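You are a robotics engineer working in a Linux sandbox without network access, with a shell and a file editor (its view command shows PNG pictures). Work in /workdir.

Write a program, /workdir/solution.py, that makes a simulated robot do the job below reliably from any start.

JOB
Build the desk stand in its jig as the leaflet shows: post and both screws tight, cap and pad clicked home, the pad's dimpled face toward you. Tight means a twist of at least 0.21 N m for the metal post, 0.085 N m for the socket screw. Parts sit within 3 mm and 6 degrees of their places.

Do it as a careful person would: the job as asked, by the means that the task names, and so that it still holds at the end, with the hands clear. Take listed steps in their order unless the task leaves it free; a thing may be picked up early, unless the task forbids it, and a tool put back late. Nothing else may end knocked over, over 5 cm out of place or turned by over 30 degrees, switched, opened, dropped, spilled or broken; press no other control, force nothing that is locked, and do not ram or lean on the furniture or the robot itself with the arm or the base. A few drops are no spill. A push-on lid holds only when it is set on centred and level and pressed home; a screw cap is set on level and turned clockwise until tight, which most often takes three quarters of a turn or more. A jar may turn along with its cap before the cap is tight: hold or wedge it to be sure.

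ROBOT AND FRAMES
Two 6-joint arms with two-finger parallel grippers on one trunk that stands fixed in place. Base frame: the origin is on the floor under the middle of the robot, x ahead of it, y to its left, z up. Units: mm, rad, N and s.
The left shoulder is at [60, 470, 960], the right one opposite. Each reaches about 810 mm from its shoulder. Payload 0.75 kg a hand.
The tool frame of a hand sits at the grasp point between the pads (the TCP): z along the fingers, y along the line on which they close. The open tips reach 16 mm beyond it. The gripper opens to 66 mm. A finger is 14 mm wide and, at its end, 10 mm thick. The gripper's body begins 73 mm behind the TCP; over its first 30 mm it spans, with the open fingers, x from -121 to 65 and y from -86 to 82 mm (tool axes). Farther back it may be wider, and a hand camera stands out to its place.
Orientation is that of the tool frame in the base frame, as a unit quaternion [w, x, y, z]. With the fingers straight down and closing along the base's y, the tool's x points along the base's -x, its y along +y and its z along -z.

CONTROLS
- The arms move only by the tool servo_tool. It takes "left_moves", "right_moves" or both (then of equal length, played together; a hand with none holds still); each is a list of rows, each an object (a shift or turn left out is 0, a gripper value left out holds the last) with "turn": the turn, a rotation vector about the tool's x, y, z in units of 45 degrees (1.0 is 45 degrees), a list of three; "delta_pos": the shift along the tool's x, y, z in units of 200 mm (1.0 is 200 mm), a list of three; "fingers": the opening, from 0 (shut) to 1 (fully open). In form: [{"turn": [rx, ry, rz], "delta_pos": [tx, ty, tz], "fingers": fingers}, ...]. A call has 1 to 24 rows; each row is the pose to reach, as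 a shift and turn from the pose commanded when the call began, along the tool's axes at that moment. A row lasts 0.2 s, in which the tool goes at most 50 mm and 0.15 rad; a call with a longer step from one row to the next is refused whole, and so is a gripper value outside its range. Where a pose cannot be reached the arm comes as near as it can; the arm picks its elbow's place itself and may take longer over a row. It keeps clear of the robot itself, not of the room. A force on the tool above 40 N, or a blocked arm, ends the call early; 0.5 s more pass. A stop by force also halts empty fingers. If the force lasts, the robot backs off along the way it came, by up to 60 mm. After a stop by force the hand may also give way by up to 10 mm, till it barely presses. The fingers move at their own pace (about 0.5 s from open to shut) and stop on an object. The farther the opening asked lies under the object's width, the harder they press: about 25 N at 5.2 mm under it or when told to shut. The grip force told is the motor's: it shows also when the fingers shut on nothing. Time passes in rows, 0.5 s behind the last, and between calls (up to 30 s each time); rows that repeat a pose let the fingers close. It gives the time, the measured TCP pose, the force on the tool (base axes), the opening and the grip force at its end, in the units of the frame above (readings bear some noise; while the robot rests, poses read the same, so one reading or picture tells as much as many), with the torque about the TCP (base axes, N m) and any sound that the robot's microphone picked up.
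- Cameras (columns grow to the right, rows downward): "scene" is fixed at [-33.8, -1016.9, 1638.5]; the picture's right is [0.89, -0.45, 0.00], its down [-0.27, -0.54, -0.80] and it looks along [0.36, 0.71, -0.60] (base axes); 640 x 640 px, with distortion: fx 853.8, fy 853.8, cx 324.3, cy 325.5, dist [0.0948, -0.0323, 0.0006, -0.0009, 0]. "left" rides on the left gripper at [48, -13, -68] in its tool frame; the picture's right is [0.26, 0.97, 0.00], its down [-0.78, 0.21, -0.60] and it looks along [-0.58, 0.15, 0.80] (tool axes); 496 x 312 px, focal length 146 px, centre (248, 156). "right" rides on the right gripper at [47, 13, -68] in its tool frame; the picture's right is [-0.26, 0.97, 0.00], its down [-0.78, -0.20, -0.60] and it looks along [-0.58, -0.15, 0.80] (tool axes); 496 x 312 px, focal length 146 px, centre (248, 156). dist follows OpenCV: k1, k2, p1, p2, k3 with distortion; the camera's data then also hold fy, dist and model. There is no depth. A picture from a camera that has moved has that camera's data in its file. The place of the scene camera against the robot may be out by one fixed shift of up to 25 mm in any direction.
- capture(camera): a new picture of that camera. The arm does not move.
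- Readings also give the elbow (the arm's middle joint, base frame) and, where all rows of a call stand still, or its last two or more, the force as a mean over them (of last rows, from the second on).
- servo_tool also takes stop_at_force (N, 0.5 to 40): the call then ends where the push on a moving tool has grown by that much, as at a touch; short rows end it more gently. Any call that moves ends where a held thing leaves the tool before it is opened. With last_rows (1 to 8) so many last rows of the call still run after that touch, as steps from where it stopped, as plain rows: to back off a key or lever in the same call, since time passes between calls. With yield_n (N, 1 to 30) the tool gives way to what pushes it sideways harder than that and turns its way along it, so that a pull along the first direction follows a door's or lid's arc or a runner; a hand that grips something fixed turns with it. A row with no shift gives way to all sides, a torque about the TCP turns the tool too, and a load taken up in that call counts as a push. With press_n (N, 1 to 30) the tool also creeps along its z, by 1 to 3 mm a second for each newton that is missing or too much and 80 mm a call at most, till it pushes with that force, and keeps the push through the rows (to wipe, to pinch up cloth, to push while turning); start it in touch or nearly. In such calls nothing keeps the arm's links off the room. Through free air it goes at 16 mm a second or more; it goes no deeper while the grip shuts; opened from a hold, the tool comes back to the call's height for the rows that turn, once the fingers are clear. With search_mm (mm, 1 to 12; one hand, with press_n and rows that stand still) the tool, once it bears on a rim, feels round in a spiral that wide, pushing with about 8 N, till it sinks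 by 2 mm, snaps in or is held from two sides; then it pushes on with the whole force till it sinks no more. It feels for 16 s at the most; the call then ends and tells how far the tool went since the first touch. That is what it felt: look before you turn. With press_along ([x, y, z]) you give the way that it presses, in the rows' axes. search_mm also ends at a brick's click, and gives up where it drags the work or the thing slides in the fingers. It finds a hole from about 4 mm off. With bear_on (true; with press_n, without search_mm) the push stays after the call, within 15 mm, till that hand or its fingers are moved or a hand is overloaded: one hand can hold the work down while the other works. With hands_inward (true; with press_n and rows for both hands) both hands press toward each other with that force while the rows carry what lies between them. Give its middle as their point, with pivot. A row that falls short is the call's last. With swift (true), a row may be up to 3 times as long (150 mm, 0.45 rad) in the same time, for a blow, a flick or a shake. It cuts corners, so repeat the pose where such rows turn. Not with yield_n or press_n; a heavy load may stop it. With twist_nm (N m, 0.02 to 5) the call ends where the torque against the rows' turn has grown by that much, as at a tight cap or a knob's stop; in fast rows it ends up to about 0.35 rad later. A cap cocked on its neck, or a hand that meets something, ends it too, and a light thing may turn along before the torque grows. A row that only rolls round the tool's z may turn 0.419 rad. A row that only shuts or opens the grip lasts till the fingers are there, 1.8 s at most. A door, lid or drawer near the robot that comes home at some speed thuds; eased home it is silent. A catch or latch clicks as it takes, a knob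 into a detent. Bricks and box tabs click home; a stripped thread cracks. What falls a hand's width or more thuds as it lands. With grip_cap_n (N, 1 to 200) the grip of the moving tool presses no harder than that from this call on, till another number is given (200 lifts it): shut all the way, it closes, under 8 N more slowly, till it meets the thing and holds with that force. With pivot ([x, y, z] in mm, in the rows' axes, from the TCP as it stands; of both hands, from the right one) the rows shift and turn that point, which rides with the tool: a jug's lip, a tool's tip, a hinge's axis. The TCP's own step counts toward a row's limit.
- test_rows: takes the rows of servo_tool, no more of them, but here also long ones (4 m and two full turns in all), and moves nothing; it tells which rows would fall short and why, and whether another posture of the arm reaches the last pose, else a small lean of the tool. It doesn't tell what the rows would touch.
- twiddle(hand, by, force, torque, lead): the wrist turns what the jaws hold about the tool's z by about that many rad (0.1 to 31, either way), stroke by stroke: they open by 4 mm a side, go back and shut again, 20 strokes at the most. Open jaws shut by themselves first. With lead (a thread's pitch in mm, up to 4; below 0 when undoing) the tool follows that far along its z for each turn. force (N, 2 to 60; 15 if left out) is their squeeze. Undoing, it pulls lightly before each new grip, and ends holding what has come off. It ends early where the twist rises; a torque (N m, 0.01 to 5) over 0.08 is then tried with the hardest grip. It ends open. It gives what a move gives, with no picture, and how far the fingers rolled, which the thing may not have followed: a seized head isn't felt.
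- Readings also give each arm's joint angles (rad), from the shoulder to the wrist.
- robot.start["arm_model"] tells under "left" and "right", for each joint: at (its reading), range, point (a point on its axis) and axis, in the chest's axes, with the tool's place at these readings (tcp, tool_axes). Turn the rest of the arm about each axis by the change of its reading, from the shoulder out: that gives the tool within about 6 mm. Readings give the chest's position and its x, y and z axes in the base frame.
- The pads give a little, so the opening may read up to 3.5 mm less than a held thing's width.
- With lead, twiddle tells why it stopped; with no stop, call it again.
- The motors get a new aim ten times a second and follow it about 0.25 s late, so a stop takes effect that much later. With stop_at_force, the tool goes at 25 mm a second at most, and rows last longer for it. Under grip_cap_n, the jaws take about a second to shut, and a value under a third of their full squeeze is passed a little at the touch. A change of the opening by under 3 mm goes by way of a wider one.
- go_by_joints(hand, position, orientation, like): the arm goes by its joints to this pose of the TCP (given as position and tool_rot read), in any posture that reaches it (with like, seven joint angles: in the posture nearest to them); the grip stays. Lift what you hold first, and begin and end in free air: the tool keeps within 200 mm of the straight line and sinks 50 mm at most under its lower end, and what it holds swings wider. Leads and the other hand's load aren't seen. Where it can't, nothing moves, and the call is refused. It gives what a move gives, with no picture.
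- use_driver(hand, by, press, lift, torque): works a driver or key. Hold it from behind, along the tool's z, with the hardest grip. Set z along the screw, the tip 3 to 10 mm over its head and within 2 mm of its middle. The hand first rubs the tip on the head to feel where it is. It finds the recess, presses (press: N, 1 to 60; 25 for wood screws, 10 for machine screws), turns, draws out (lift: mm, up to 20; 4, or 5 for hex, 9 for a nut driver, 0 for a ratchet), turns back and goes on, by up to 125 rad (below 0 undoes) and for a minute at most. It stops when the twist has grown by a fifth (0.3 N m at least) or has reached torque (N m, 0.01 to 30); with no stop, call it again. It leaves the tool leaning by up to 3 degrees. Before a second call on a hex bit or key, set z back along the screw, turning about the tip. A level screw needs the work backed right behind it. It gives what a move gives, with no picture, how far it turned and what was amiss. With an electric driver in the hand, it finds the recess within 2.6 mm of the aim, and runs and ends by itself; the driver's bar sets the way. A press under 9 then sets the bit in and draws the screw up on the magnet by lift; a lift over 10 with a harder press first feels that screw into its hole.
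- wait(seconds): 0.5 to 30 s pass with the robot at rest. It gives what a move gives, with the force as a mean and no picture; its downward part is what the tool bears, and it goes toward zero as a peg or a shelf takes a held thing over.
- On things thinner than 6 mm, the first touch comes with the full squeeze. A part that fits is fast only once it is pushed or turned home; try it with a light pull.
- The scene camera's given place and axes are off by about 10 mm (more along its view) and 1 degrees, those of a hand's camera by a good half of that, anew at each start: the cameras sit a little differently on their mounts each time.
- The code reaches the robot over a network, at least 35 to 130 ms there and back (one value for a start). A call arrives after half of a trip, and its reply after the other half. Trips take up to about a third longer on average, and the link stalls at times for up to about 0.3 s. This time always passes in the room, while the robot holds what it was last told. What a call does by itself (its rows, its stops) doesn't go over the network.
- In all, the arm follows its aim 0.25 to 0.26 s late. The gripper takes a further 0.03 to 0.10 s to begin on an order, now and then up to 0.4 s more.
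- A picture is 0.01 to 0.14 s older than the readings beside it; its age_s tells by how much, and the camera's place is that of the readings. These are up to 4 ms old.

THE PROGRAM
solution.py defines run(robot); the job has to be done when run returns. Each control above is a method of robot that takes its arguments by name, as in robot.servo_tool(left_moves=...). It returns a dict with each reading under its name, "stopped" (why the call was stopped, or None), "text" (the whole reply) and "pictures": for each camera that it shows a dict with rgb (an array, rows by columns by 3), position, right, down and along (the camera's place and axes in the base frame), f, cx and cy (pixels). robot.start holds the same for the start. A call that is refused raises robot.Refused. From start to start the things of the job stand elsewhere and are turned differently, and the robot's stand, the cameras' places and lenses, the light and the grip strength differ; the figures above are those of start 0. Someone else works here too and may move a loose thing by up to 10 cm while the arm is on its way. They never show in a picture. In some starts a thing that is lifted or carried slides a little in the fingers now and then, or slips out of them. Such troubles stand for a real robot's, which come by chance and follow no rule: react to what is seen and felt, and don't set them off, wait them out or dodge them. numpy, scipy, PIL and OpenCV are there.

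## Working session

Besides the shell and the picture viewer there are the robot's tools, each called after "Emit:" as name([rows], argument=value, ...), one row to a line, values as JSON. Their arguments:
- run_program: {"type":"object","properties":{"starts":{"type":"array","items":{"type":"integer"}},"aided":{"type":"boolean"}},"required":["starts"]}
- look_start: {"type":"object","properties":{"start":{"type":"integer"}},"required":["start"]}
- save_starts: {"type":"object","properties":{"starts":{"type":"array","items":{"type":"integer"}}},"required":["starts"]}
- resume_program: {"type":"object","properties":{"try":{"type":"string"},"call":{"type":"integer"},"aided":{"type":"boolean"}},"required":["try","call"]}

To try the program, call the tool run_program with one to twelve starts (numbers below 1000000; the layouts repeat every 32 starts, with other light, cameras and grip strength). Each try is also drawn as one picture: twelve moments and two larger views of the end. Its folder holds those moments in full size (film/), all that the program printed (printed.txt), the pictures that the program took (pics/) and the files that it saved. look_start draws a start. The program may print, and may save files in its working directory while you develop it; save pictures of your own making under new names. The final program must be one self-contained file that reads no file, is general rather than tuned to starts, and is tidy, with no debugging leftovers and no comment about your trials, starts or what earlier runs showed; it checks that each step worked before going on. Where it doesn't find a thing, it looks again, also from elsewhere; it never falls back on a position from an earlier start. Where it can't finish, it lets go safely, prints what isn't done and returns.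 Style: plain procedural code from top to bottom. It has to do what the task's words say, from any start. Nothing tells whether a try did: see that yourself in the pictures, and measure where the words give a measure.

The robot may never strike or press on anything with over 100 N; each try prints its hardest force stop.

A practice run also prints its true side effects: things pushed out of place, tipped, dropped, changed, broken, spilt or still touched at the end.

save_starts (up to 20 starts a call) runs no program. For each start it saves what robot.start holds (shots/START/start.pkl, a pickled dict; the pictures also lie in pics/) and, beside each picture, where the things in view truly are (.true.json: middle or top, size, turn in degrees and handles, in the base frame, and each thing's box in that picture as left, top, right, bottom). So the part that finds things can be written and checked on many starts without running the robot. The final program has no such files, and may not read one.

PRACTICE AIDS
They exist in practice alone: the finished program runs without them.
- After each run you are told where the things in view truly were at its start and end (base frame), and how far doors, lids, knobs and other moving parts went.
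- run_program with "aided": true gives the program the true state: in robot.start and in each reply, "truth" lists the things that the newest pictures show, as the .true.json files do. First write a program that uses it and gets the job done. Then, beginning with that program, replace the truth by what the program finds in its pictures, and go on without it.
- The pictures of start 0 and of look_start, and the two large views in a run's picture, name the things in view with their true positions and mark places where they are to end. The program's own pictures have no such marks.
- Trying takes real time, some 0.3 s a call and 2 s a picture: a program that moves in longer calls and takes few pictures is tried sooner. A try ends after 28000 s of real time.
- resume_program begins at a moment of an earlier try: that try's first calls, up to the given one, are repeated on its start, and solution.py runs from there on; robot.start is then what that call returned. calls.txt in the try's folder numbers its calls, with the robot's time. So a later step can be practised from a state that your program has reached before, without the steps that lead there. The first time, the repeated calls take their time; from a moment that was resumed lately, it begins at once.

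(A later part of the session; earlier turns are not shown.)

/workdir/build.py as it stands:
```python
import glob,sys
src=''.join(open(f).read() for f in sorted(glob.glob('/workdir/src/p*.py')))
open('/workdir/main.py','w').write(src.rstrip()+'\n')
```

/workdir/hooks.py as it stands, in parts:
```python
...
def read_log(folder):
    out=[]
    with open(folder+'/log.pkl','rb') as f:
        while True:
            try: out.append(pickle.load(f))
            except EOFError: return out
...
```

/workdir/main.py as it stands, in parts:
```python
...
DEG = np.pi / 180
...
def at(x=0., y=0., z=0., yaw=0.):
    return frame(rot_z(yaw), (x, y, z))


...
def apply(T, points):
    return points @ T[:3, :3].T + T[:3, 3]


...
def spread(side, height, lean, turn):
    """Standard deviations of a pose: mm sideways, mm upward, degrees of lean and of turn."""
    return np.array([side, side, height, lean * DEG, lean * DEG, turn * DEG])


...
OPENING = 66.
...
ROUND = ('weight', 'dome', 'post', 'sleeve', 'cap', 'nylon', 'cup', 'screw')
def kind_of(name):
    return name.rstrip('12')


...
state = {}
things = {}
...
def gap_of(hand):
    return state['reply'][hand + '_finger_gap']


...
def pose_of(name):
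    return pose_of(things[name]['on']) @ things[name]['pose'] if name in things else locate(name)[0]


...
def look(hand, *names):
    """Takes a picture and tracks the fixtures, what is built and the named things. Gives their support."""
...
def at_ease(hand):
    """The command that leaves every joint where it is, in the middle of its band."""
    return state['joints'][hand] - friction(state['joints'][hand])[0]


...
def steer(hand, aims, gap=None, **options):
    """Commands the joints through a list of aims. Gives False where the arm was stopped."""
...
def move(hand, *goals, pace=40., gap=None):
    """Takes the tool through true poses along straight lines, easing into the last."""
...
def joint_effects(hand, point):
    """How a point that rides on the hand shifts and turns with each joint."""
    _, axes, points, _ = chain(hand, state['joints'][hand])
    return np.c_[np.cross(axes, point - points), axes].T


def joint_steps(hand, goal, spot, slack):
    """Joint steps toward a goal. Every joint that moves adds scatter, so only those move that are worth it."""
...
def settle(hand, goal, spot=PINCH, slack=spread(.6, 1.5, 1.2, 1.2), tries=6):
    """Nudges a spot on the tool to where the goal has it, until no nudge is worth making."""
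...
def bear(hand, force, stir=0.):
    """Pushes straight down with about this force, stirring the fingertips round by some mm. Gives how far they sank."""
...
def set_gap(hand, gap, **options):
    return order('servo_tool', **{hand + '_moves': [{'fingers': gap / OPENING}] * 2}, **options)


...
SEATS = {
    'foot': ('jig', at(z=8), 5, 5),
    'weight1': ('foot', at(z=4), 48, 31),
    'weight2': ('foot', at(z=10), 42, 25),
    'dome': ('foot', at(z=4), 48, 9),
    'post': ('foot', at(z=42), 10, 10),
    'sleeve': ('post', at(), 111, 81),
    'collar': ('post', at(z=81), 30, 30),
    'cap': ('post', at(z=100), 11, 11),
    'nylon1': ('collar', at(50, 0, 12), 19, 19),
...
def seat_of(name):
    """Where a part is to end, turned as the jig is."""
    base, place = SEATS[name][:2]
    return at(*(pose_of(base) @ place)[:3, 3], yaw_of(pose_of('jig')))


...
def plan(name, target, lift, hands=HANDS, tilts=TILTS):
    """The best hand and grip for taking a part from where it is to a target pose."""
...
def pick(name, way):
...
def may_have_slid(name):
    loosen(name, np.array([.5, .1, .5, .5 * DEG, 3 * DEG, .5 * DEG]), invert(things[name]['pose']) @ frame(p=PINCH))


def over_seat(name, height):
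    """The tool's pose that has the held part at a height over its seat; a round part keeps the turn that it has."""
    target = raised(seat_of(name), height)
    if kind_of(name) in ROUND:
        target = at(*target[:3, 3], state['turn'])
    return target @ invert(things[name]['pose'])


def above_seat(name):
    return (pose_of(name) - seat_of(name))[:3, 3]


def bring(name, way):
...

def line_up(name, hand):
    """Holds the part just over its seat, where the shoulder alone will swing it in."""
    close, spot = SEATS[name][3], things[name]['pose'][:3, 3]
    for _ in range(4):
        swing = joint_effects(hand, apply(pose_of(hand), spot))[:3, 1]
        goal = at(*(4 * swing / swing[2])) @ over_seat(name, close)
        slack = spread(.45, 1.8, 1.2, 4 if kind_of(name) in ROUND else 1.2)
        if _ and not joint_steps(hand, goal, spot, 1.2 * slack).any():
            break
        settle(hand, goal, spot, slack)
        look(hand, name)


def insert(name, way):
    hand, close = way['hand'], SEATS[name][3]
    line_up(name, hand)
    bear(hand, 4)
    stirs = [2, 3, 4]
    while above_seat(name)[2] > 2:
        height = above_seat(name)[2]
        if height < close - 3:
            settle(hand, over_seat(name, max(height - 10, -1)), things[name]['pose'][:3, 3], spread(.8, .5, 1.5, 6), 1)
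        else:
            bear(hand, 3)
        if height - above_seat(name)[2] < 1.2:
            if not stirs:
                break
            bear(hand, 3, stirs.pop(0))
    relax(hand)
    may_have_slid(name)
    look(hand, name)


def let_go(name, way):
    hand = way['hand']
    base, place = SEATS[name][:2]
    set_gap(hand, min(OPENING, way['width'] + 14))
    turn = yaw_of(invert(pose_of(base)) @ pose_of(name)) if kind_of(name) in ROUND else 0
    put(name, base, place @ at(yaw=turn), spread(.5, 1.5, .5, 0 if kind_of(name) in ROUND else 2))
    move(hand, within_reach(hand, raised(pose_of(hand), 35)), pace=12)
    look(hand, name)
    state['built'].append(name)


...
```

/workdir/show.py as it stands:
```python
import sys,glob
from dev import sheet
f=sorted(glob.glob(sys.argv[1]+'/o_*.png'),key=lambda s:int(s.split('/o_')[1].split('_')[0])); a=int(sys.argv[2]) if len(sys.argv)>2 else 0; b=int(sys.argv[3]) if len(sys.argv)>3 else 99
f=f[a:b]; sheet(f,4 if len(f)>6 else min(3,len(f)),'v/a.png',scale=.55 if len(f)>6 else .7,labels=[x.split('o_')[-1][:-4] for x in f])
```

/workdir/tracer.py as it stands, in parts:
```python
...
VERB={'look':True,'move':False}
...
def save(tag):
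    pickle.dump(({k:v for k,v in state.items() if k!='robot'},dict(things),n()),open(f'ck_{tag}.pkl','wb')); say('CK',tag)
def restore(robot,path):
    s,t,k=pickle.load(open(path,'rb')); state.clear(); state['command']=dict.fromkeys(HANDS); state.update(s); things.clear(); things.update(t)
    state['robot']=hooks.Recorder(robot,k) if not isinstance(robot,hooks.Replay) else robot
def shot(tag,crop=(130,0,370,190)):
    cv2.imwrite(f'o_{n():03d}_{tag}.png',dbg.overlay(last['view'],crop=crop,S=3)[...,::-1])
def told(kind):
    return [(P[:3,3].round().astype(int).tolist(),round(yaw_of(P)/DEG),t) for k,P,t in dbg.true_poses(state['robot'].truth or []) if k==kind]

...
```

```bash
cd /workdir; cut -c1-170 runs/018_start0/printed.txt | head -52; python - <<'E'
import hooks
for n,name,k,r in hooks.read_log('runs/018_start0'):
    if n in (466,469,510,511,512,513,514,515,516,522,528,529,530,532): print(n,r.get('heard'),[(t['name'][-6:],t['centre'],t['foot_top_z'],t['tilt']) for t in r.get('truth',[]) if t['name'] in ('metal post','post cap','arm collar','grip sleeve')])
E
python show.py runs/018_start0
```

```text
[381] wind [0.11 0.16 0.2  0.24 0.28 0.25 0.29 0.35 0.36 0.37 0.43 0.46]
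[384] look r post:0.60
[384] CK post
[384] sleeve left cost 3.0 tilt 24
[388] look l sleeve:0.57
[390] look l sleeve:0.55
[392] look l sleeve:0.55
[398] settle False 6 [ 1.1 -1.   4.5]
[401] look l sleeve:0.55 inhand [31.8  0.5 74.3] ax [-23.4  -0.3]
[401] gap 38.0 24.8 [633.4 191.3 776.3] [([630, 190, 777], 34, 0)]
[403] look l sleeve:0.60 inhand [31.6  0.5 74.8] ax [-23.5  -0.3] off [ -6.4  -2.5 134.8]
[405] look l sleeve:0.60 inhand [31.6  0.5 75.1] ax [-23.6  -0.3] off [  0.   -1.5 124.3]
[407] look l sleeve:0.61 inhand [31.5  0.5 75.3] ax [-23.5  -0.3] off [ 0.5 -1.8 90.4]
[407] CK sleeve_hover
[410] settle True 3 [-0.   0.7 -0.2]
[411] look l sleeve:0.59 inhand [31.4  0.5 75.4] ax [-23.5  -0.2] off [-0.3 -0.3 84.7]
[416] settle True 5 [0.3 0.2 0.3]
[417] look l sleeve:0.56 inhand [31.4  0.5 75.5] ax [-23.5  -0.2] off [ 0.6 -0.4 85.1]
[418] bear (4,)  sank 5.6 Fz 1.0 [ 1.3  1.  79.6]
[419] bear (3,)  sank 6.6 Fz -0.6 [ 0.6  1.6 73. ]
[420] settle False 1 [ 1.8 -0.2  8.9]
[421] bear (3, 2)  sank 12.9 Fz 1.1 [ 1.5  1.2 59.2]
[422] settle False 1 [ 2.7 -0.5 10.9]
[423] bear (3, 3)  sank 11.0 Fz -2.1 [ 0.8  2.5 49.2]
[424] settle False 1 [ 1.9 -0.1  4.2]
[425] settle False 1 [ 1.6 -0.2  5.3]
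[426] settle False 1 [ 2.5 -1.5  7.9]
[427] settle False 1 [ 1.7 -0.   2. ]
[428] settle False 1 [ 2.8 -1.4  9.1]
[429] bear (3, 4)  sank 10.2 Fz -0.4 [ 0.6  2.9 17.7]
[430] settle False 1 [ 1.4 -0.1  6.5]
[431] settle False 1 [ 1.7 -0.5  9.5]
[433] look l post:0.28 sleeve:0.42 inhand [29.5  0.6 76.4] ax [-22.1  -0.3] off [ 1.6 -1.7 12.5]
[433] [([417, -49, 809], 2, 3)]
[436] look l sleeve:0.39
[436] end [416.  -45.7 795. ] [([415, -44, 795], 3, 0)]
[436] CK sleeve
[436] collar right cost 2.0 tilt 6
[439] look r collar:0.61
[441] look r collar:0.59
[443] look r collar:0.52
[446] settle True 3 [-0.1 -0.4  1. ]
[449] look r collar:0.53 inhand [ 4.3 -0.1 20.9] ax [-5.8  0.1]
[449] gap 39.6 25.3 [ 386.2 -288.4  774.6] [([385, -289, 775], -113, 0)]
[451] look r collar:0.57 inhand [ 4.3 -0.  20.7] ax [-5.7 -0.2] off [ 1.3 -0.2 53.6]
[453] look r collar:0.56 inhand [ 4.4 -0.  20.6] ax [-5.7 -0.3] off [ 1.5  1.6 41.5]
[453] CK collar_hover
[456] settle True 3 [-0.5 -0.2  0.8]
[457] look r collar:0.56 inhand [ 4.4 -0.  20.6] ax [-5.7 -0.3] off [-0.   0.7 34.5]
[458] bear (4,)  sank 5.0 Fz 0.7 [-0.6 -0.7 29.5]
[459] bear (3,)  sank 3.7 Fz 0.7 [-0.5 -0.9 25.7]
[460] settle False 1 [ 0.2 -0.   1.5]
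466 None [('sleeve', [415.0, -43.0, 835.0], [795.0, 875.0], 0), ('collar', [416.0, -64.0, 893.0], [877.0, 908.0], 1), ('l post', [415.0, -44.0, 850.0], [795.0, 906.0], 0), ('st cap', [432.0, -410.0, 757.0], [750.0, 765.0], 0)]
469 None [('sleeve', [415.0, -44.0, 835.0], [795.0, 875.0], 0), ('collar', [415.0, -65.0, 892.0], [875.0, 909.0], 2), ('l post', [415.0, -44.0, 850.0], [795.0, 906.0], 0), ('st cap', [432.0, -410.0, 757.0], [750.0, 765.0], 0)]
510 None [('sleeve', [415.0, -44.0, 835.0], [795.0, 875.0], 0), ('collar', [415.0, -65.0, 892.0], [875.0, 909.0], 2), ('l post', [415.0, -44.0, 850.0], [795.0, 906.0], 0), ('st cap', [415.0, -43.0, 918.0], [909.0, 927.0], 4)]
511 None [('sleeve', [415.0, -44.0, 835.0], [795.0, 875.0], 0), ('collar', [415.0, -65.0, 892.0], [875.0, 909.0], 2), ('l post', [415.0, -44.0, 850.0], [795.0, 906.0], 0), ('st cap', [415.0, -44.0, 910.0], [900.0, 919.0], 5)]
512 None [('sleeve', [415.0, -44.0, 835.0], [795.0, 875.0], 0), ('collar', [415.0, -65.0, 892.0], [875.0, 908.0], 2), ('l post', [415.0, -44.0, 850.0], [795.0, 906.0], 0), ('st cap', [415.0, -44.0, 907.0], [898.0, 916.0], 5)]
513 None [('sleeve', [415.0, -43.0, 835.0], [795.0, 875.0], 0), ('collar', [416.0, -64.0, 892.0], [877.0, 908.0], 0), ('l post', [415.0, -44.0, 850.0], [795.0, 906.0], 0), ('st cap', [416.0, -43.0, 906.0], [897.0, 915.0], 4)]
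514 None [('sleeve', [415.0, -43.0, 835.0], [795.0, 875.0], 0), ('collar', [416.0, -64.0, 892.0], [877.0, 908.0], 0), ('l post', [415.0, -44.0, 851.0], [795.0, 906.0], 0), ('st cap', [416.0, -43.0, 906.0], [897.0, 915.0], 3)]
515 snap [('sleeve', [415.0, -43.0, 835.0], [795.0, 875.0], 0), ('collar', [416.0, -64.0, 892.0], [877.0, 908.0], 0), ('l post', [416.0, -44.0, 851.0], [795.0, 906.0], 0), ('st cap', [416.0, -43.0, 905.0], [897.0, 913.0], 0)]
516 None [('sleeve', [415.0, -43.0, 835.0], [795.0, 875.0], 0), ('collar', [416.0, -64.0, 892.0], [877.0, 908.0], 0), ('l post', [415.0, -44.0, 851.0], [795.0, 906.0], 0), ('st cap', [416.0, -43.0, 905.0], [897.0, 913.0], 0)]
522 None [('sleeve', [415.0, -43.0, 835.0], [795.0, 875.0], 0), ('collar', [416.0, -65.0, 892.0], [876.0, 908.0], 1), ('l post', [415.0, -44.0, 850.0], [795.0, 906.0], 0), ('st cap', [415.0, -44.0, 905.0], [897.0, 912.0], 0)]
528 None [('sleeve', [415.0, -44.0, 835.0], [795.0, 875.0], 0), ('collar', [415.0, -65.0, 892.0], [877.0, 907.0], 0), ('l post', [415.0, -44.0, 850.0], [795.0, 906.0], 0), ('st cap', [415.0, -44.0, 905.0], [897.0, 912.0], 0)]
529 pop [('sleeve', [415.0, -44.0, 835.0], [795.0, 875.0], 0), ('collar', [415.0, -65.0, 892.0], [877.0, 907.0], 0), ('l post', [415.0, -44.0, 850.0], [795.0, 906.0], 0), ('st cap', [415.0, -44.0, 905.0], [897.0, 912.0], 0)]
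530 snap [('sleeve', [415.0, -44.0, 835.0], [795.0, 875.0], 0), ('collar', [415.0, -65.0, 892.0], [877.0, 907.0], 0), ('l post', [415.0, -44.0, 850.0], [795.0, 906.0], 0), ('st cap', [415.0, -44.0, 904.0], [897.0, 912.0], 0)]
532 None [('sleeve', [415.0, -44.0, 835.0], [795.0, 875.0], 0), ('collar', [415.0, -65.0, 892.0], [877.0, 907.0], 0), ('l post', [415.0, -44.0, 850.0], [795.0, 906.0], 0), ('st cap', [415.0, -44.0, 904.0], [897.0, 912.0], 0)]
```

View /workdir/v/a.png

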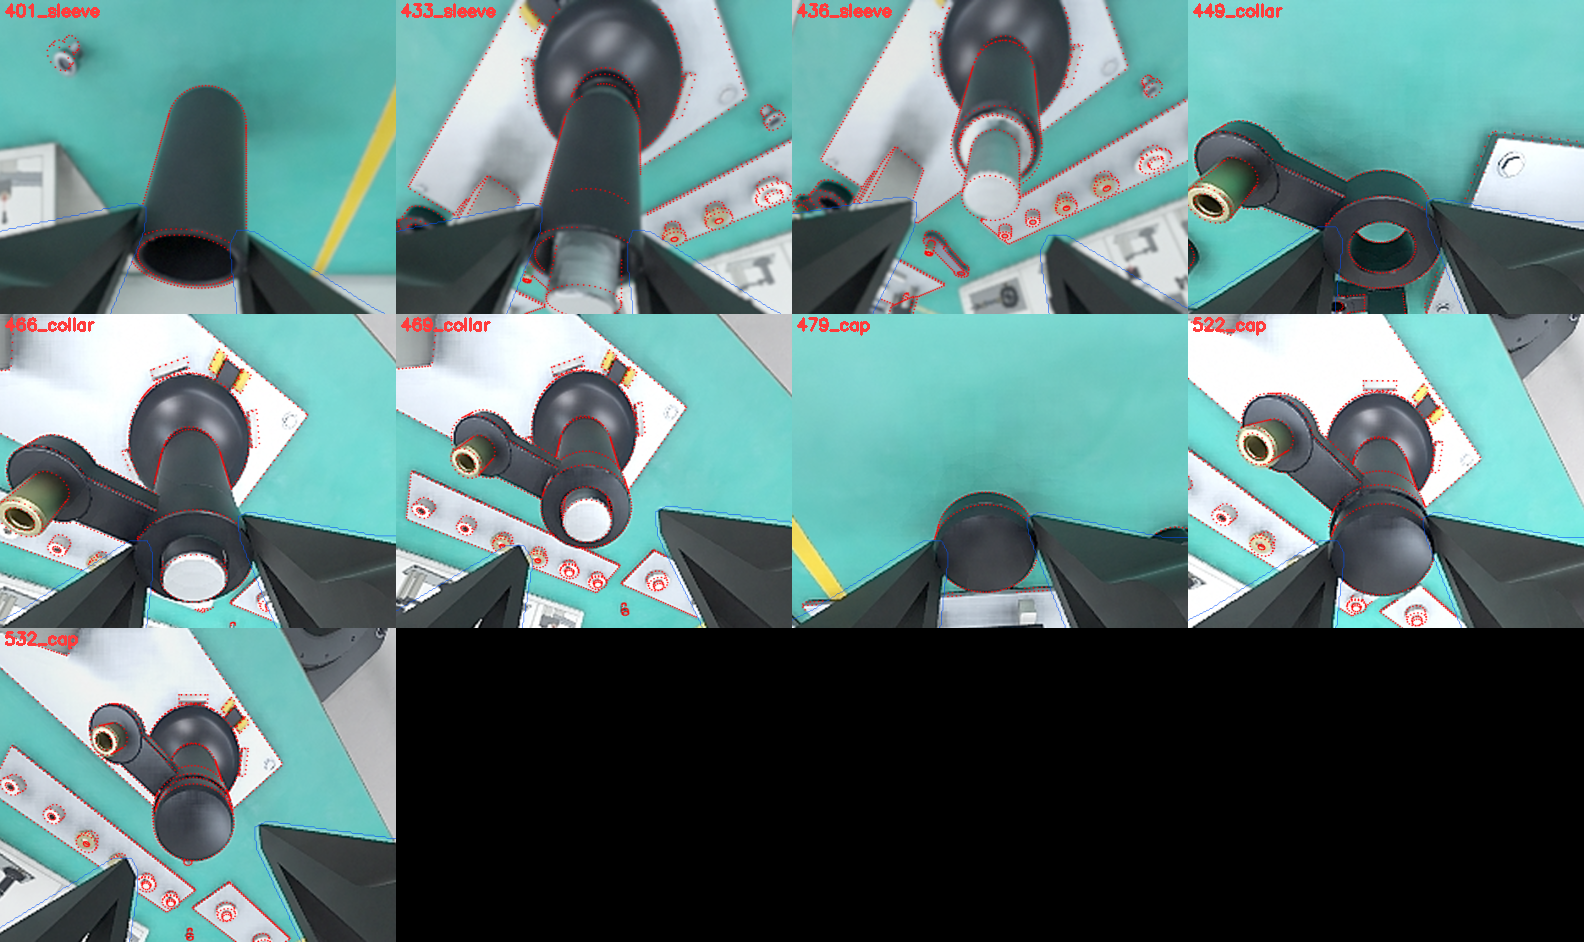

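```bash
cd /workdir; export OPENBLAS_NUM_THREADS=1
python - <<'E'
p='src/p6_handling.py'; s=open(p).read()
s=s.replace("'collar': ('post', at(z=81), 30, 30)","'collar': ('post', at(z=81.7), 30, 30)").replace("'cap': ('post', at(z=100), 11, 11)","'cap': ('post', at(z=102), 9, 9)")
a=s.index("def line_up("); b=s.index("def let_go(")
s=s[:a]+'''def line_up(name, hand):
    """Holds the part just over its seat, where the shoulder alone will swing it in."""
    close, spot = SEATS[name][3], things[name]['pose'][:3, 3]
    slack = spread(.45, 2.5, 1.2, 4 if kind_of(name) in ROUND else 1.2)
    for attempt in range(4):
        swing = joint_effects(hand, apply(pose_of(hand), spot))[:3, 1]
        hover = above_seat(name)[2] - close
        goal = at(*((hover if 2.5 < hover < 8 else 5) * swing / swing[2])) @ over_seat(name, close)
        if attempt and not joint_steps(hand, goal, spot, 1.3 * slack).any():
            break
        settle(hand, goal, spot, slack, 4)
        look(hand, name)


def insert(name, way):
    hand, close = way['hand'], SEATS[name][3]
    line_up(name, hand)
    stirs = [2, 3, 4]
    while above_seat(name)[2] > 2:
        height = above_seat(name)[2]
        if height < close - 3:
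            move(hand, over_seat(name, max(height - 15, -1)), pace=6)
        else:
            bear(hand, 3.5)
        if height - above_seat(name)[2] < 1.2:
            if not stirs:
                break
            bear(hand, 3, stirs.pop(0))
    may_have_slid(name)
    look(hand, name)


'''+s[b:]
s=s.replace("    set_gap(hand, min(OPENING, way['width'] + 14))","    steer(hand, [at_ease(hand)] * 2, min(OPENING, way['width'] + 14))")
open(p,'w').write(s)
E
python build.py
cat > solution.py <<'E'
import sys,os; os.environ['OPENBLAS_NUM_THREADS']='1'; sys.path.insert(0,'/workdir')
import main as M, hooks, pickle
import tracer as tr
from main import *
say=tr.say
def run(robot):
    tr.restore(robot,'/workdir/runs/018_start0/ck_cap.pkl'); tr.VERB['move']=True
    for name in ('nylon1','arm','cup1','nylon2'):
        way=plan(name,seat_of(name),SEATS[name][2]+10)
        if way is None: say('no plan',name); break
        h=way['hand']
        say(name,h,'cost %.1f'%way['cost'],'tilt',round(np.arccos(-way['grip'][2,2])/DEG))
        pick(name,way); tr.shot(name); say('gap',gap_of(h),state['reply'][h+'_gripper_force'],pose_of(name)[:3,3].round(1),tr.told(kind_of(name)))
        bring(name,way); state['way']=way; tr.shot(name); tr.save(name+'_hover')
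        insert(name,way); tr.shot(name); say(tr.told(kind_of(name)))
        let_go(name,way); tr.shot(name); say('end',pose_of(name)[:3,3].round(1),tr.told(kind_of(name))); tr.save(name)
E
```

```text
(no output)
```

Emit:
resume_program(try="018_start0", call=532, aided=true)

```text
start 0: the program ran to its end; ended at 909 s after 124 calls; force stops 0; side effects: ds link is still touched; picture: runs/019_start0/film.png
truly, at the start (base frame, mm): foot plate middle [363.0, 71.0, 776.0], turned 0.0 degrees; steel weight middle [525.0, 226.0, 769.0], turned -91.0 degrees; steel weight middle [522.0, 131.0, 769.0], turned -91.0 degrees; base dome middle [404.0, 213.0, 766.0], turned 24.0 degrees; grip sleeve middle [627.0, 192.0, 790.0], turned 33.0 degrees; arm collar middle [376.0, -308.0, 765.0], turned -114.0 degrees; swivel arm middle [553.0, -270.0, 766.0], turned 162.0 degrees; pad holder middle [461.0, -293.0, 766.0], turned 103.0 degrees; nylon washer middle [558.0, 54.0, 767.0], turned -90.0 degrees; brass cup washer middle [558.0, -32.0, 769.0], turned -90.0 degrees; nylon washer middle [558.0, 11.0, 767.0], turned -90.0 degrees; brass cup washer middle [558.0, -75.0, 769.0], turned -90.0 degrees; metal post middle [445.0, 314.0, 805.0], turned 137.0 degrees; post cap middle [432.0, -410.0, 757.0], turned -170.0 degrees; sample charging pad middle [585.0, -443.0, 820.0], turned -91.0 degrees; socket screw middle [596.0, 127.0, 759.0], turned -139.0 degrees
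truly, at the end (base frame, mm): foot plate middle [409.0, -45.0, 784.0], turned -89.0 degrees; base dome middle [415.0, -45.0, 778.0], turned -141.0 degrees; grip sleeve middle [415.0, -44.0, 835.0], turned 7.0 degrees; arm collar middle [424.0, -63.0, 892.0], turned -64.0 degrees; swivel arm middle [129.0, -143.0, 84.0], turned -50.0 degrees; pad holder middle [461.0, -293.0, 766.0], turned 103.0 degrees; nylon washer middle [370.0, -82.0, 762.0], turned 58.0 degrees; brass cup washer middle [421.0, -103.0, 761.0], turned -92.0 degrees; nylon washer middle [557.0, 12.0, 767.0], turned -90.0 degrees; brass cup washer middle [557.0, -74.0, 769.0], turned -90.0 degrees; post cap middle [414.0, -44.0, 906.0], turned -111.0 degrees; sample charging pad middle [585.0, -443.0, 820.0], turned -91.0 degrees; socket screw middle [596.0, 127.0, 759.0], turned -139.0 degrees; socket screw middle [497.0, 27.0, 759.0], turned -169.0 degrees; fastener board middle [557.0, -49.0, 761.0], turned -90.0 degrees; leaflet middle [736.0, -129.0, 883.0], turned -90.0 degrees
]
[605] look r arm:0.54 inhand [-25.4  -0.3  19.1] ax [0.7 0.2] off [-1.5  0.5 21.9]
[606] settle True 1 [ 0.3 -0.2  2.2]
[607] look r arm:0.51 inhand [-25.5  -0.3  19.1] ax [0.7 0.2] off [ 0.8  1.  24. ]
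[608] bear (3.5,)  sank 5.0 Fz -0.1 [ 0.9  0.2 18.9]
[609] bear (3.5,)  sank 1.9 Fz 6.7 [ 1.2  0.5 17.1]
[610] bear (3.5,)  sank 0.3 Fz 6.3 [ 1.4  0.5 16.8]
[611] bear (3, 2)  sank 0.5 Fz 8.5 [ 3.3  1.9 16.4]
[612] bear (3.5,)  sank 0.0 Fz 6.6 [ 3.8  2.3 16.5]
[613] bear (3, 3)  sank 0.5 Fz 4.9 [ 4.7  3.8 16.1]
[614] bear (3.5,)  sank 0.3 Fz 8.1 [ 5.6  4.3 15.9]
[615] bear (3, 4)  sank -0.1 Fz 3.3 [ 5.6  6.1 16. ]
[616] bear (3.5,)  sank 0.0 Fz 4.9 [ 5.6  6.5 16. ]
[617] look r arm:0.55 inhand [-25.5  -0.2  18.7] ax [1.4 0.3] off [ 5.4  7.6 15.3]
[617] [([420, -88, 904], -90, 1)]
[620] look r collar:0.26 nylon1:0.30 arm:0.29
[620] end [416.7 -95.4 887.8] [([411, -88, 891], -86, 21)]
[620] CK arm
[620] cup1 right cost 6.7 tilt 30
[622] look r cup1:0.58
[624] look r cup1:0.56
[626] look r cup1:0.55
[628] settle True 2 [ 0.1 -0.7  0.9]
[631] look r cup1:0.67 inhand [ 6.3 -0.  16.3] ax [-28.6  -0.1]
[631] gap 20.7 24.9 [558.4 -33.7 789.1] [([556, -32, 790], -90, 1), ([557, -74, 766], -90, 0)]
[633] look r board:0.24 collar:0.21 arm:0.23 cup1:0.62 inhand [ 6.4  0.  16.1] ax [-29.3  -0.2] off [ 0.9  1.2 30.7]
[635] look r board:0.03 collar:0.27 arm:0.24 cup1:0.57 inhand [ 6.3 -0.  16.2] ax [-29.3  -0.3] off [ 1.3  1.7 16.4]
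[635] CK cup1_hover
[639] settle False 4 [1.8 0.5 5.6]
[640] look r board:0.03 collar:0.25 arm:0.22 cup1:0.61 inhand [ 6.2 -0.  16.3] ax [-28.   -0.3] off [ 2.1  2.  15.4]
[644] settle False 4 [1.3 0.6 5.2]
[645] look r board:0.18 collar:0.25 arm:0.19 cup1:0.61 inhand [ 5.8 -0.1 16.7] ax [-26.1  -0.2] off [ 1.9  2.1 14.7]
[648] servo_tool {} | heard: thud | F [0.5, 0.9, -2.1] gap 20.6 [ 0.7 -0.6 10.9]
[649] settle False 4 [-0.2 -1.1  0.8]
[650] look r collar:0.25 arm:0.21 cup1:0.63 inhand [ 5.7 -0.1 16.8] ax [-25.1  -0. ] off [-0.  -0.3 10.1]
[651] bear (3.5,)  sank 4.9 Fz 1.5 [-0.8 -2.6  5.1]
[652] bear (3.5,)  sank 4.4 Fz 1.1 [-2.4 -4.   0.7]
[653] look r collar:0.24 arm:0.29 cup1:0.66 inhand [ 5.7 -0.1 16.9] ax [-23.2   0. ] off [-2.9 -4.   0.9]
[653] [([411, -100, 901], -74, 6), ([557, -74, 766], -90, 0)]
[654] servo_tool {} | heard: thud | F [-4.4, -3.1, -1.6] gap 35.7 [-3.2 -5.3  0.9]
[656] look r arm:0.12 cup1:0.13
[656] end [416.8 -96.4 901.2] [([421, -103, 758], -92, 0), ([557, -74, 766], -90, 0)]
[656] CK cup1
[656] no plan nylon2
```

```bash
cd /workdir; ls; wc -l src/*
```

```text
__pycache__
ba.py
ba2.py
build.py
c1.pkl
c1.py
c2.py
c3.pkl
c3.py
c3w.pkl
c4.py
cal.py
calls.py
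dbg.py
dev.py
ex.py
f1.py
f2.pkl
f2.py
f3.py
hooks.py
kin.py
main.py
o1.txt
o2.txt
ortho.py
pics
r1.py
runs
shots
show.py
solution.py
src
start0
t1.py
t2.py
t3.py
t4.py
t5.py
t6.py
t7.py
t8.py
tracer.py
v
vis.py
  269 src/p1_geometry.py
  143 src/p2_filter.py
  243 src/p3_sight.py
  221 src/p4_motion.py
  119 src/p5_finding.py
  237 src/p6_handling.py
 1232 total
```

```bash
cd /workdir; cat src/p1_geometry.py
```

```text
"""Builds the desk stand of the leaflet in its jig.

The hand cameras are matched against edge models of the parts. One Kalman filter holds the
errors of both arms and the pose of every thing, so a held part and its seat are always
known against each other. Lengths are in mm, angles in rad, poses are 4 x 4 matrices.
"""
import cv2
import numpy as np
from scipy.spatial.transform import Rotation

# ---------------------------------------------------------------- poses

DEG = np.pi / 180
UP = np.array([0., 0., 1.])
DOWN = np.diag([-1., 1., -1.])
FREE = 1e4


def frame(R=np.eye(3), p=(0, 0, 0)):
    T = np.eye(4)
    T[:3, :3], T[:3, 3] = R, p
    return T


def rot_y(a):
    c, s = np.cos(a), np.sin(a)
    return np.array([[c, 0, s], [0, 1, 0], [-s, 0, c]])


def rot_z(a):
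    c, s = np.cos(a), np.sin(a)
    return np.array([[c, -s, 0], [s, c, 0], [0, 0, 1]])


def at(x=0., y=0., z=0., yaw=0.):
    return frame(rot_z(yaw), (x, y, z))


def yaw_of(T):
    return np.arctan2(T[1, 0], T[0, 0])


def wrap(a):
    return (a + np.pi) % (2 * np.pi) - np.pi


def invert(T):
    return frame(T[:3, :3].T, -T[:3, 3] @ T[:3, :3])


def apply(T, points):
    return points @ T[:3, :3].T + T[:3, 3]


def from_twist(d):
    return frame(Rotation.from_rotvec(d[3:]).as_matrix(), d[:3])


def to_twist(T):
    return np.r_[T[:3, 3], Rotation.from_matrix(T[:3, :3]).as_rotvec()]


def adjoint(T):
    A = np.zeros((6, 6))
    A[:3, :3] = A[3:, 3:] = T[:3, :3]
    A[:3, 3:] = np.cross(T[:3, 3], T[:3, :3].T).T
    return A


def spread(side, height, lean, turn):
    """Standard deviations of a pose: mm sideways, mm upward, degrees of lean and of turn."""
    return np.array([side, side, height, lean * DEG, lean * DEG, turn * DEG])


# ---------------------------------------------------------------- the robot

HANDS = ('left', 'right')
OTHER = {'left': 'right', 'right': 'left'}
SIDE = {'left': -1, 'right': 1}
SHOULDER = {'left': np.array([60., 470., 960.]), 'right': np.array([60., -470., 960.])}
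UPPER_ARM, FOREARM, WRIST = np.array([60., 0., 300.]), 300., 199.7
JOINT_LOW = np.array([-2.9, -1.7, 0.3, -2.9, 0.15, -2.9])
JOINT_HIGH = np.array([2.9, 1.17, 3.0, 2.9, 2.1, 2.9])
OPENING = 66.
MOUNT = {hand: frame(Rotation.from_matrix([[-.2560 * s, -.7750, -.5778], [.9667, -.2053 * s, -.1530 * s],
                                           [0, -.5977, .8017]]).as_matrix(), (48, 12.9 * s, -67.6))
         for hand, s in SIDE.items()}
# A finger in tool axes, y counted outward from its gripping face: the hulls of its two halves, its clear edges.
FINGER_BLADE = np.array([[7.3, .2, 16.8], [.4, .1, 16.6], [-2.4, .7, 11.6], [9.7, 3.4, 13.9], [18.2, 21.2, -27.4],
                         [-23, 6.3, -46.4], [22, 7.4, -55], [-26, 7, -64], [22, 7, -62]])
FINGER_ROOT = np.array([[18.2, 21.2, -27.4], [20, 31, -36], [22, 41, -48], [22, 45, -60], [22, 7.4, -55], [0, 9, -62]])
FINGER_EDGES = np.array([[[7.3, .25, 16.77], [.43, .15, 16.55], [3, 1, 8]],
                         [[-2.37, .68, 11.63], [-22.96, 6.29, -46.42], [0, 2, 0]],
                         [[9.67, 3.39, 13.85], [18.15, 21.2, -27.43], [10, 4, -15]],
                         [[5.63, 3.61, -13.82], [10.53, 6.2, -39.86], [14, 5, -25]],
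                         [[21.98, 7.41, -55.19], [.26, 9.52, -54.76], [10, 8, -62]],
                         [[13.7, 6.67, -45.32], [20.88, 7.58, -53.01], [22, 6, -42]]])


def chain(hand, q):
    """The tool's pose at joint angles q, each joint's axis and a point on it, and the links' directions."""
    s, shoulder = SIDE[hand], SHOULDER[hand]
    R1 = rot_z(s * q[0]) @ rot_y(q[1])
    R3 = R1 @ rot_y(q[2]) @ rot_z(s * q[3])
    R5 = R3 @ rot_y(q[4]) @ rot_z(s * q[5])
    elbow = shoulder + R1 @ UPPER_ARM
    wrist = elbow + FOREARM * R3[:, 2]
    axes = np.array([s * UP, R1[:, 1], R1[:, 1], s * R3[:, 2], R3[:, 1], s * R5[:, 2]])
    points = np.array([shoulder, shoulder, elbow, wrist, wrist, wrist])
    links = np.array([(elbow - shoulder) / FOREARM, R3[:, 2], R5[:, 2], R5[:, 0]])
    return frame(R5, wrist + WRIST * R5[:, 2]), axes, points, links


def joints_for(hand, T):
    s, R = SIDE[hand], T[:3, :3]
    w = T[:3, 3] - WRIST * R[:, 2] - SHOULDER[hand]
    upper, crook = np.linalg.norm(UPPER_ARM), np.arctan2(UPPER_ARM[0], UPPER_ARM[2])
    bend = np.arccos(np.clip((w @ w - upper ** 2 - FOREARM ** 2) / (2 * upper * FOREARM), -1, 1))
    waist = np.arctan2(w[1], w[0])
    lean = np.arctan2(np.hypot(w[0], w[1]), w[2]) - np.arctan2(FOREARM * np.sin(bend), upper + FOREARM * np.cos(bend))
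    M = (rot_z(waist) @ rot_y(lean + bend)).T @ R
    return np.array([s * waist, lean - crook, bend + crook, s * np.arctan2(M[1, 2], M[0, 2]),
                     np.arccos(np.clip(M[2, 2], -1, 1)), s * np.arctan2(M[2, 1], -M[2, 0])])


def stretch(hand, T):
    return np.linalg.norm(T[:3, 3] - WRIST * T[:3, 2] - SHOULDER[hand])


# ---------------------------------------------------------------- the things

TABLE = 750.
DISC, BLOCK = 0, 1


def disc(x, y, z0, z1, radius, hole=0., edged=True):
    return DISC, x, y, z0, z1, radius, hole, 0., edged


def block(x, y, z0, z1, length, width, yaw=0., edged=True):
    return BLOCK, x, y, z0, z1, length / 2, width / 2, yaw * DEG, edged


def tower(x, length, top):
    return [block(x, 0, 8, top, length, 33.6)] + [block(x, y, top, top + 5.5, length, 4.5) for y in (-14.55, 14.55)]


BOARD_POSTS = -107.5 + 43 * np.arange(6)
SHAPES = {
    'jig': [block(68, 0, 0, 8, 263, 122)] + tower(136.5, 28, 142) + tower(175.5, 20, 158.5)
    + [block(48.6 * np.cos(a * DEG), 48.6 * np.sin(a * DEG), 8, 12, 5.5, 24, a) for a in (45, 135, 225, 315)]
    + [block(x, -52.3, 8, 13, 6, 11) for x in (-9.4, 9.4)],
    'tray': [block(0, 0, 0, 3, 165, 70)] + [s for x in (-47.5, 47.5) for s in (disc(x, 0, 3, 16, 13), disc(x, 0, 16, 21, 6.5))],
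    'board': [block(0, 0, 0, 3, 250, 60)] + [disc(x, 0, 3, 16, 7.5) for x in BOARD_POSTS[:4]]
    + [disc(x, 0, 16, 21, 5.3) for x in BOARD_POSTS[:2]] + [disc(x, 0, 3, 17, 8.2, 3.7) for x in BOARD_POSTS[4:]],
    'rack': [block(0, -35, 0, 3, 180, 125)],
    'foot': [disc(0, 0, 0, 3.5, 45), block(0, -50, 0, 3.5, 12, 14), disc(0, 0, 3.5, 34.5, 7.8), disc(0, 0, 34.5, 52, 3.6)],
    'weight': [disc(0, 0, 0, 6, 28, 8.3)],
    'dome': [disc(0, 0, 0, 4, 45), disc(0, 0, 4, 14, 38, edged=False), disc(0, 0, 14, 24, 26, edged=False),
             disc(0, 0, 24, 33, 19.5, 7.9)],
    'post': [disc(0, 0, 0, 81, 16), disc(0, 0, 81, 111, 10.6)],
    'sleeve': [disc(0, 0, 0, 80, 20, 17.2)],
    'collar': [disc(0, 0, 0, 19, 21, 11.9), block(30, 0, 0, 12, 30, 17.4), disc(50, 0, 0, 12, 12), disc(50, 0, 12, 30.5, 5.1, 3.2)],
    'cap': [disc(0, 0, 0, 11, 19.6), disc(0, 0, 11, 15, 12, edged=False)],
    'nylon': [disc(0, 0, 0, 2, 12, 5.8)],
    'arm': [disc(0, 0, 0, 12, 12, 6), block(40, 0, 0, 12, 66, 17.5), block(80.3, 0, 0, 12, 17.4, 24), disc(89, 0, 0, 12, 12),
            disc(89, 0, 12, 32, 5.1, 3.2)],
    'cup': [disc(0, 0, 0, 5, 11, 3.2)],
    'screw': [disc(0, 0, 0, 12, 3), disc(0, 0, 12, 18, 4.8)],
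    'holder': [disc(0, 0, 0, 12, 12, 6), block(15, 0, 0, 12, 14, 17.5), block(34, 0, 0, 3, 24, 24), block(34, 0, 3, 32, 24, 17.5)],
    'pad': [block(0, 0, 19, 123, 86, 8), block(0, 0, 0, 19, 12, 4)],
}
FIXTURES = ('jig', 'tray', 'board', 'rack')
ROUND = ('weight', 'dome', 'post', 'sleeve', 'cap', 'nylon', 'cup', 'screw')


def kind_of(name):
    return name.rstrip('12')


def edge_points(solids, eye, step):
    """Points and directions along the edges that the solids show to an eye."""
    points, ways, owners = [], [], []

    def line(a, b, owner):
        a, b = np.array(a, float), np.array(b, float)
        length = np.linalg.norm(b - a)
        n = int(length / step + .5)
        if n:
            points.append(a + np.outer((np.arange(n) + .5) / n, b - a))
            ways.append(np.tile((b - a) / length, (n, 1)))
            owners.append(np.full(n, owner))

    for owner, (form, x, y, z0, z1, a, b, yaw, edged) in enumerate(solids):
        if edged and form == DISC:
            for r in (a, b) if b else (a,):
                t = np.linspace(0, 2 * np.pi, max(12, int(2 * np.pi * r / step)), endpoint=False)
                for z in (z0, z1):
                    points.append(np.c_[x + r * np.cos(t), y + r * np.sin(t), np.full(len(t), z)])
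                    ways.append(np.c_[-np.sin(t), np.cos(t), 0 * t])
                    owners.append(np.full(len(t), owner))
            away = np.hypot(eye[0] - x, eye[1] - y)
            for s in (-1, 1) if away > 1.05 * a else ():
                t = np.arctan2(eye[1] - y, eye[0] - x) + s * np.arccos(a / away)
                foot = x + a * np.cos(t), y + a * np.sin(t)
                line((*foot, z0), (*foot, z1), owner)
        elif edged:
            corners = np.array([[a, b], [-a, b], [-a, -b], [a, -b]]) @ rot_z(yaw)[:2, :2].T + [x, y]
            for i in range(4):
                line((*corners[i], z0), (*corners[i], z1), owner)
                for z in (z0, z1):
                    line((*corners[i], z), (*corners[i - 1], z), owner)
    points, ways, owners = np.vstack(points), np.vstack(ways), np.concatenate(owners)
    tops = np.array([s[4] for s in solids])[owners]
    keep = np.ones(len(points), bool)
    for k, solid in enumerate(solids):
        keep &= (owners == k) | (tops > solid[4] + .3) | (clearance([solid], points) > .05)
    return points[keep], ways[keep]


def clearance(solids, points):
    """How far each point lies outside the solids (below zero: inside)."""
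    nearest = np.full(points.shape[:-1], FREE)
    for form, x, y, z0, z1, a, b, yaw, _ in solids:
        p = points[..., :2] - [x, y]
        if form == DISC:
            r = np.hypot(p[..., 0], p[..., 1])
            side = np.maximum(r - a, b - r) if b else r - a
        else:
            side = (abs(p @ rot_z(yaw)[:2, :2]) - [a, b]).max(-1)
        nearest = np.minimum(nearest, np.maximum(side, np.maximum(z0 - points[..., 2], points[..., 2] - z1)))
    return nearest


def hidden(solids, points, eye, grow):
    """Which points the solids, grown a little, hide from an eye."""
    out = np.zeros(len(points), bool)
    sight = eye - points + 1e-9
    for form, x, y, z0, z1, a, b, yaw, _ in solids:
        u, v = (z0 - grow - points[:, 2]) / sight[:, 2], (z1 + grow - points[:, 2]) / sight[:, 2]
        enter, leave = np.maximum(np.minimum(u, v), 0), np.minimum(np.maximum(u, v), 1)
        p, d = points[:, :2] - [x, y], sight[:, :2]
        if form == DISC:
            dd, pd = (d * d).sum(1), (p * d).sum(1)
            half = np.sqrt(np.maximum(pd * pd - dd * ((p * p).sum(1) - (a + grow) ** 2), 0))
            enter, leave = np.maximum(enter, (-pd - half) / dd), np.minimum(leave, (half - pd) / dd)
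            hit = leave > enter
            if b:
                hit &= np.maximum(np.hypot(*(p + d * enter[:, None]).T), np.hypot(*(p + d * leave[:, None]).T)) > b - grow
        else:
            R, size = rot_z(yaw)[:2, :2], np.array([a, b]) + grow
            u, v = (-size - p @ R) / (d @ R), (size - p @ R) / (d @ R)
            hit = np.minimum(leave, np.maximum(u, v).min(1)) > np.maximum(enter, np.minimum(u, v).max(1))
        out |= hit
    return out


def extent(solids):
    """The middle and the radius of a ball round the solids."""
    ends = np.array([[x + sx * reach, y + sy * reach, z] for form, x, y, z0, z1, a, b, _, _ in solids
                     for reach in [np.hypot(a, b) if form == BLOCK else a]
                     for sx, sy in ((1, 0), (-1, 0), (0, 1), (0, -1)) for z in (z0, z1)])
    middle = (ends.min(0) + ends.max(0)) / 2
    return middle, np.linalg.norm(ends - middle, axis=1).max()


BALL = {kind: extent(solids) for kind, solids in SHAPES.items()}
```

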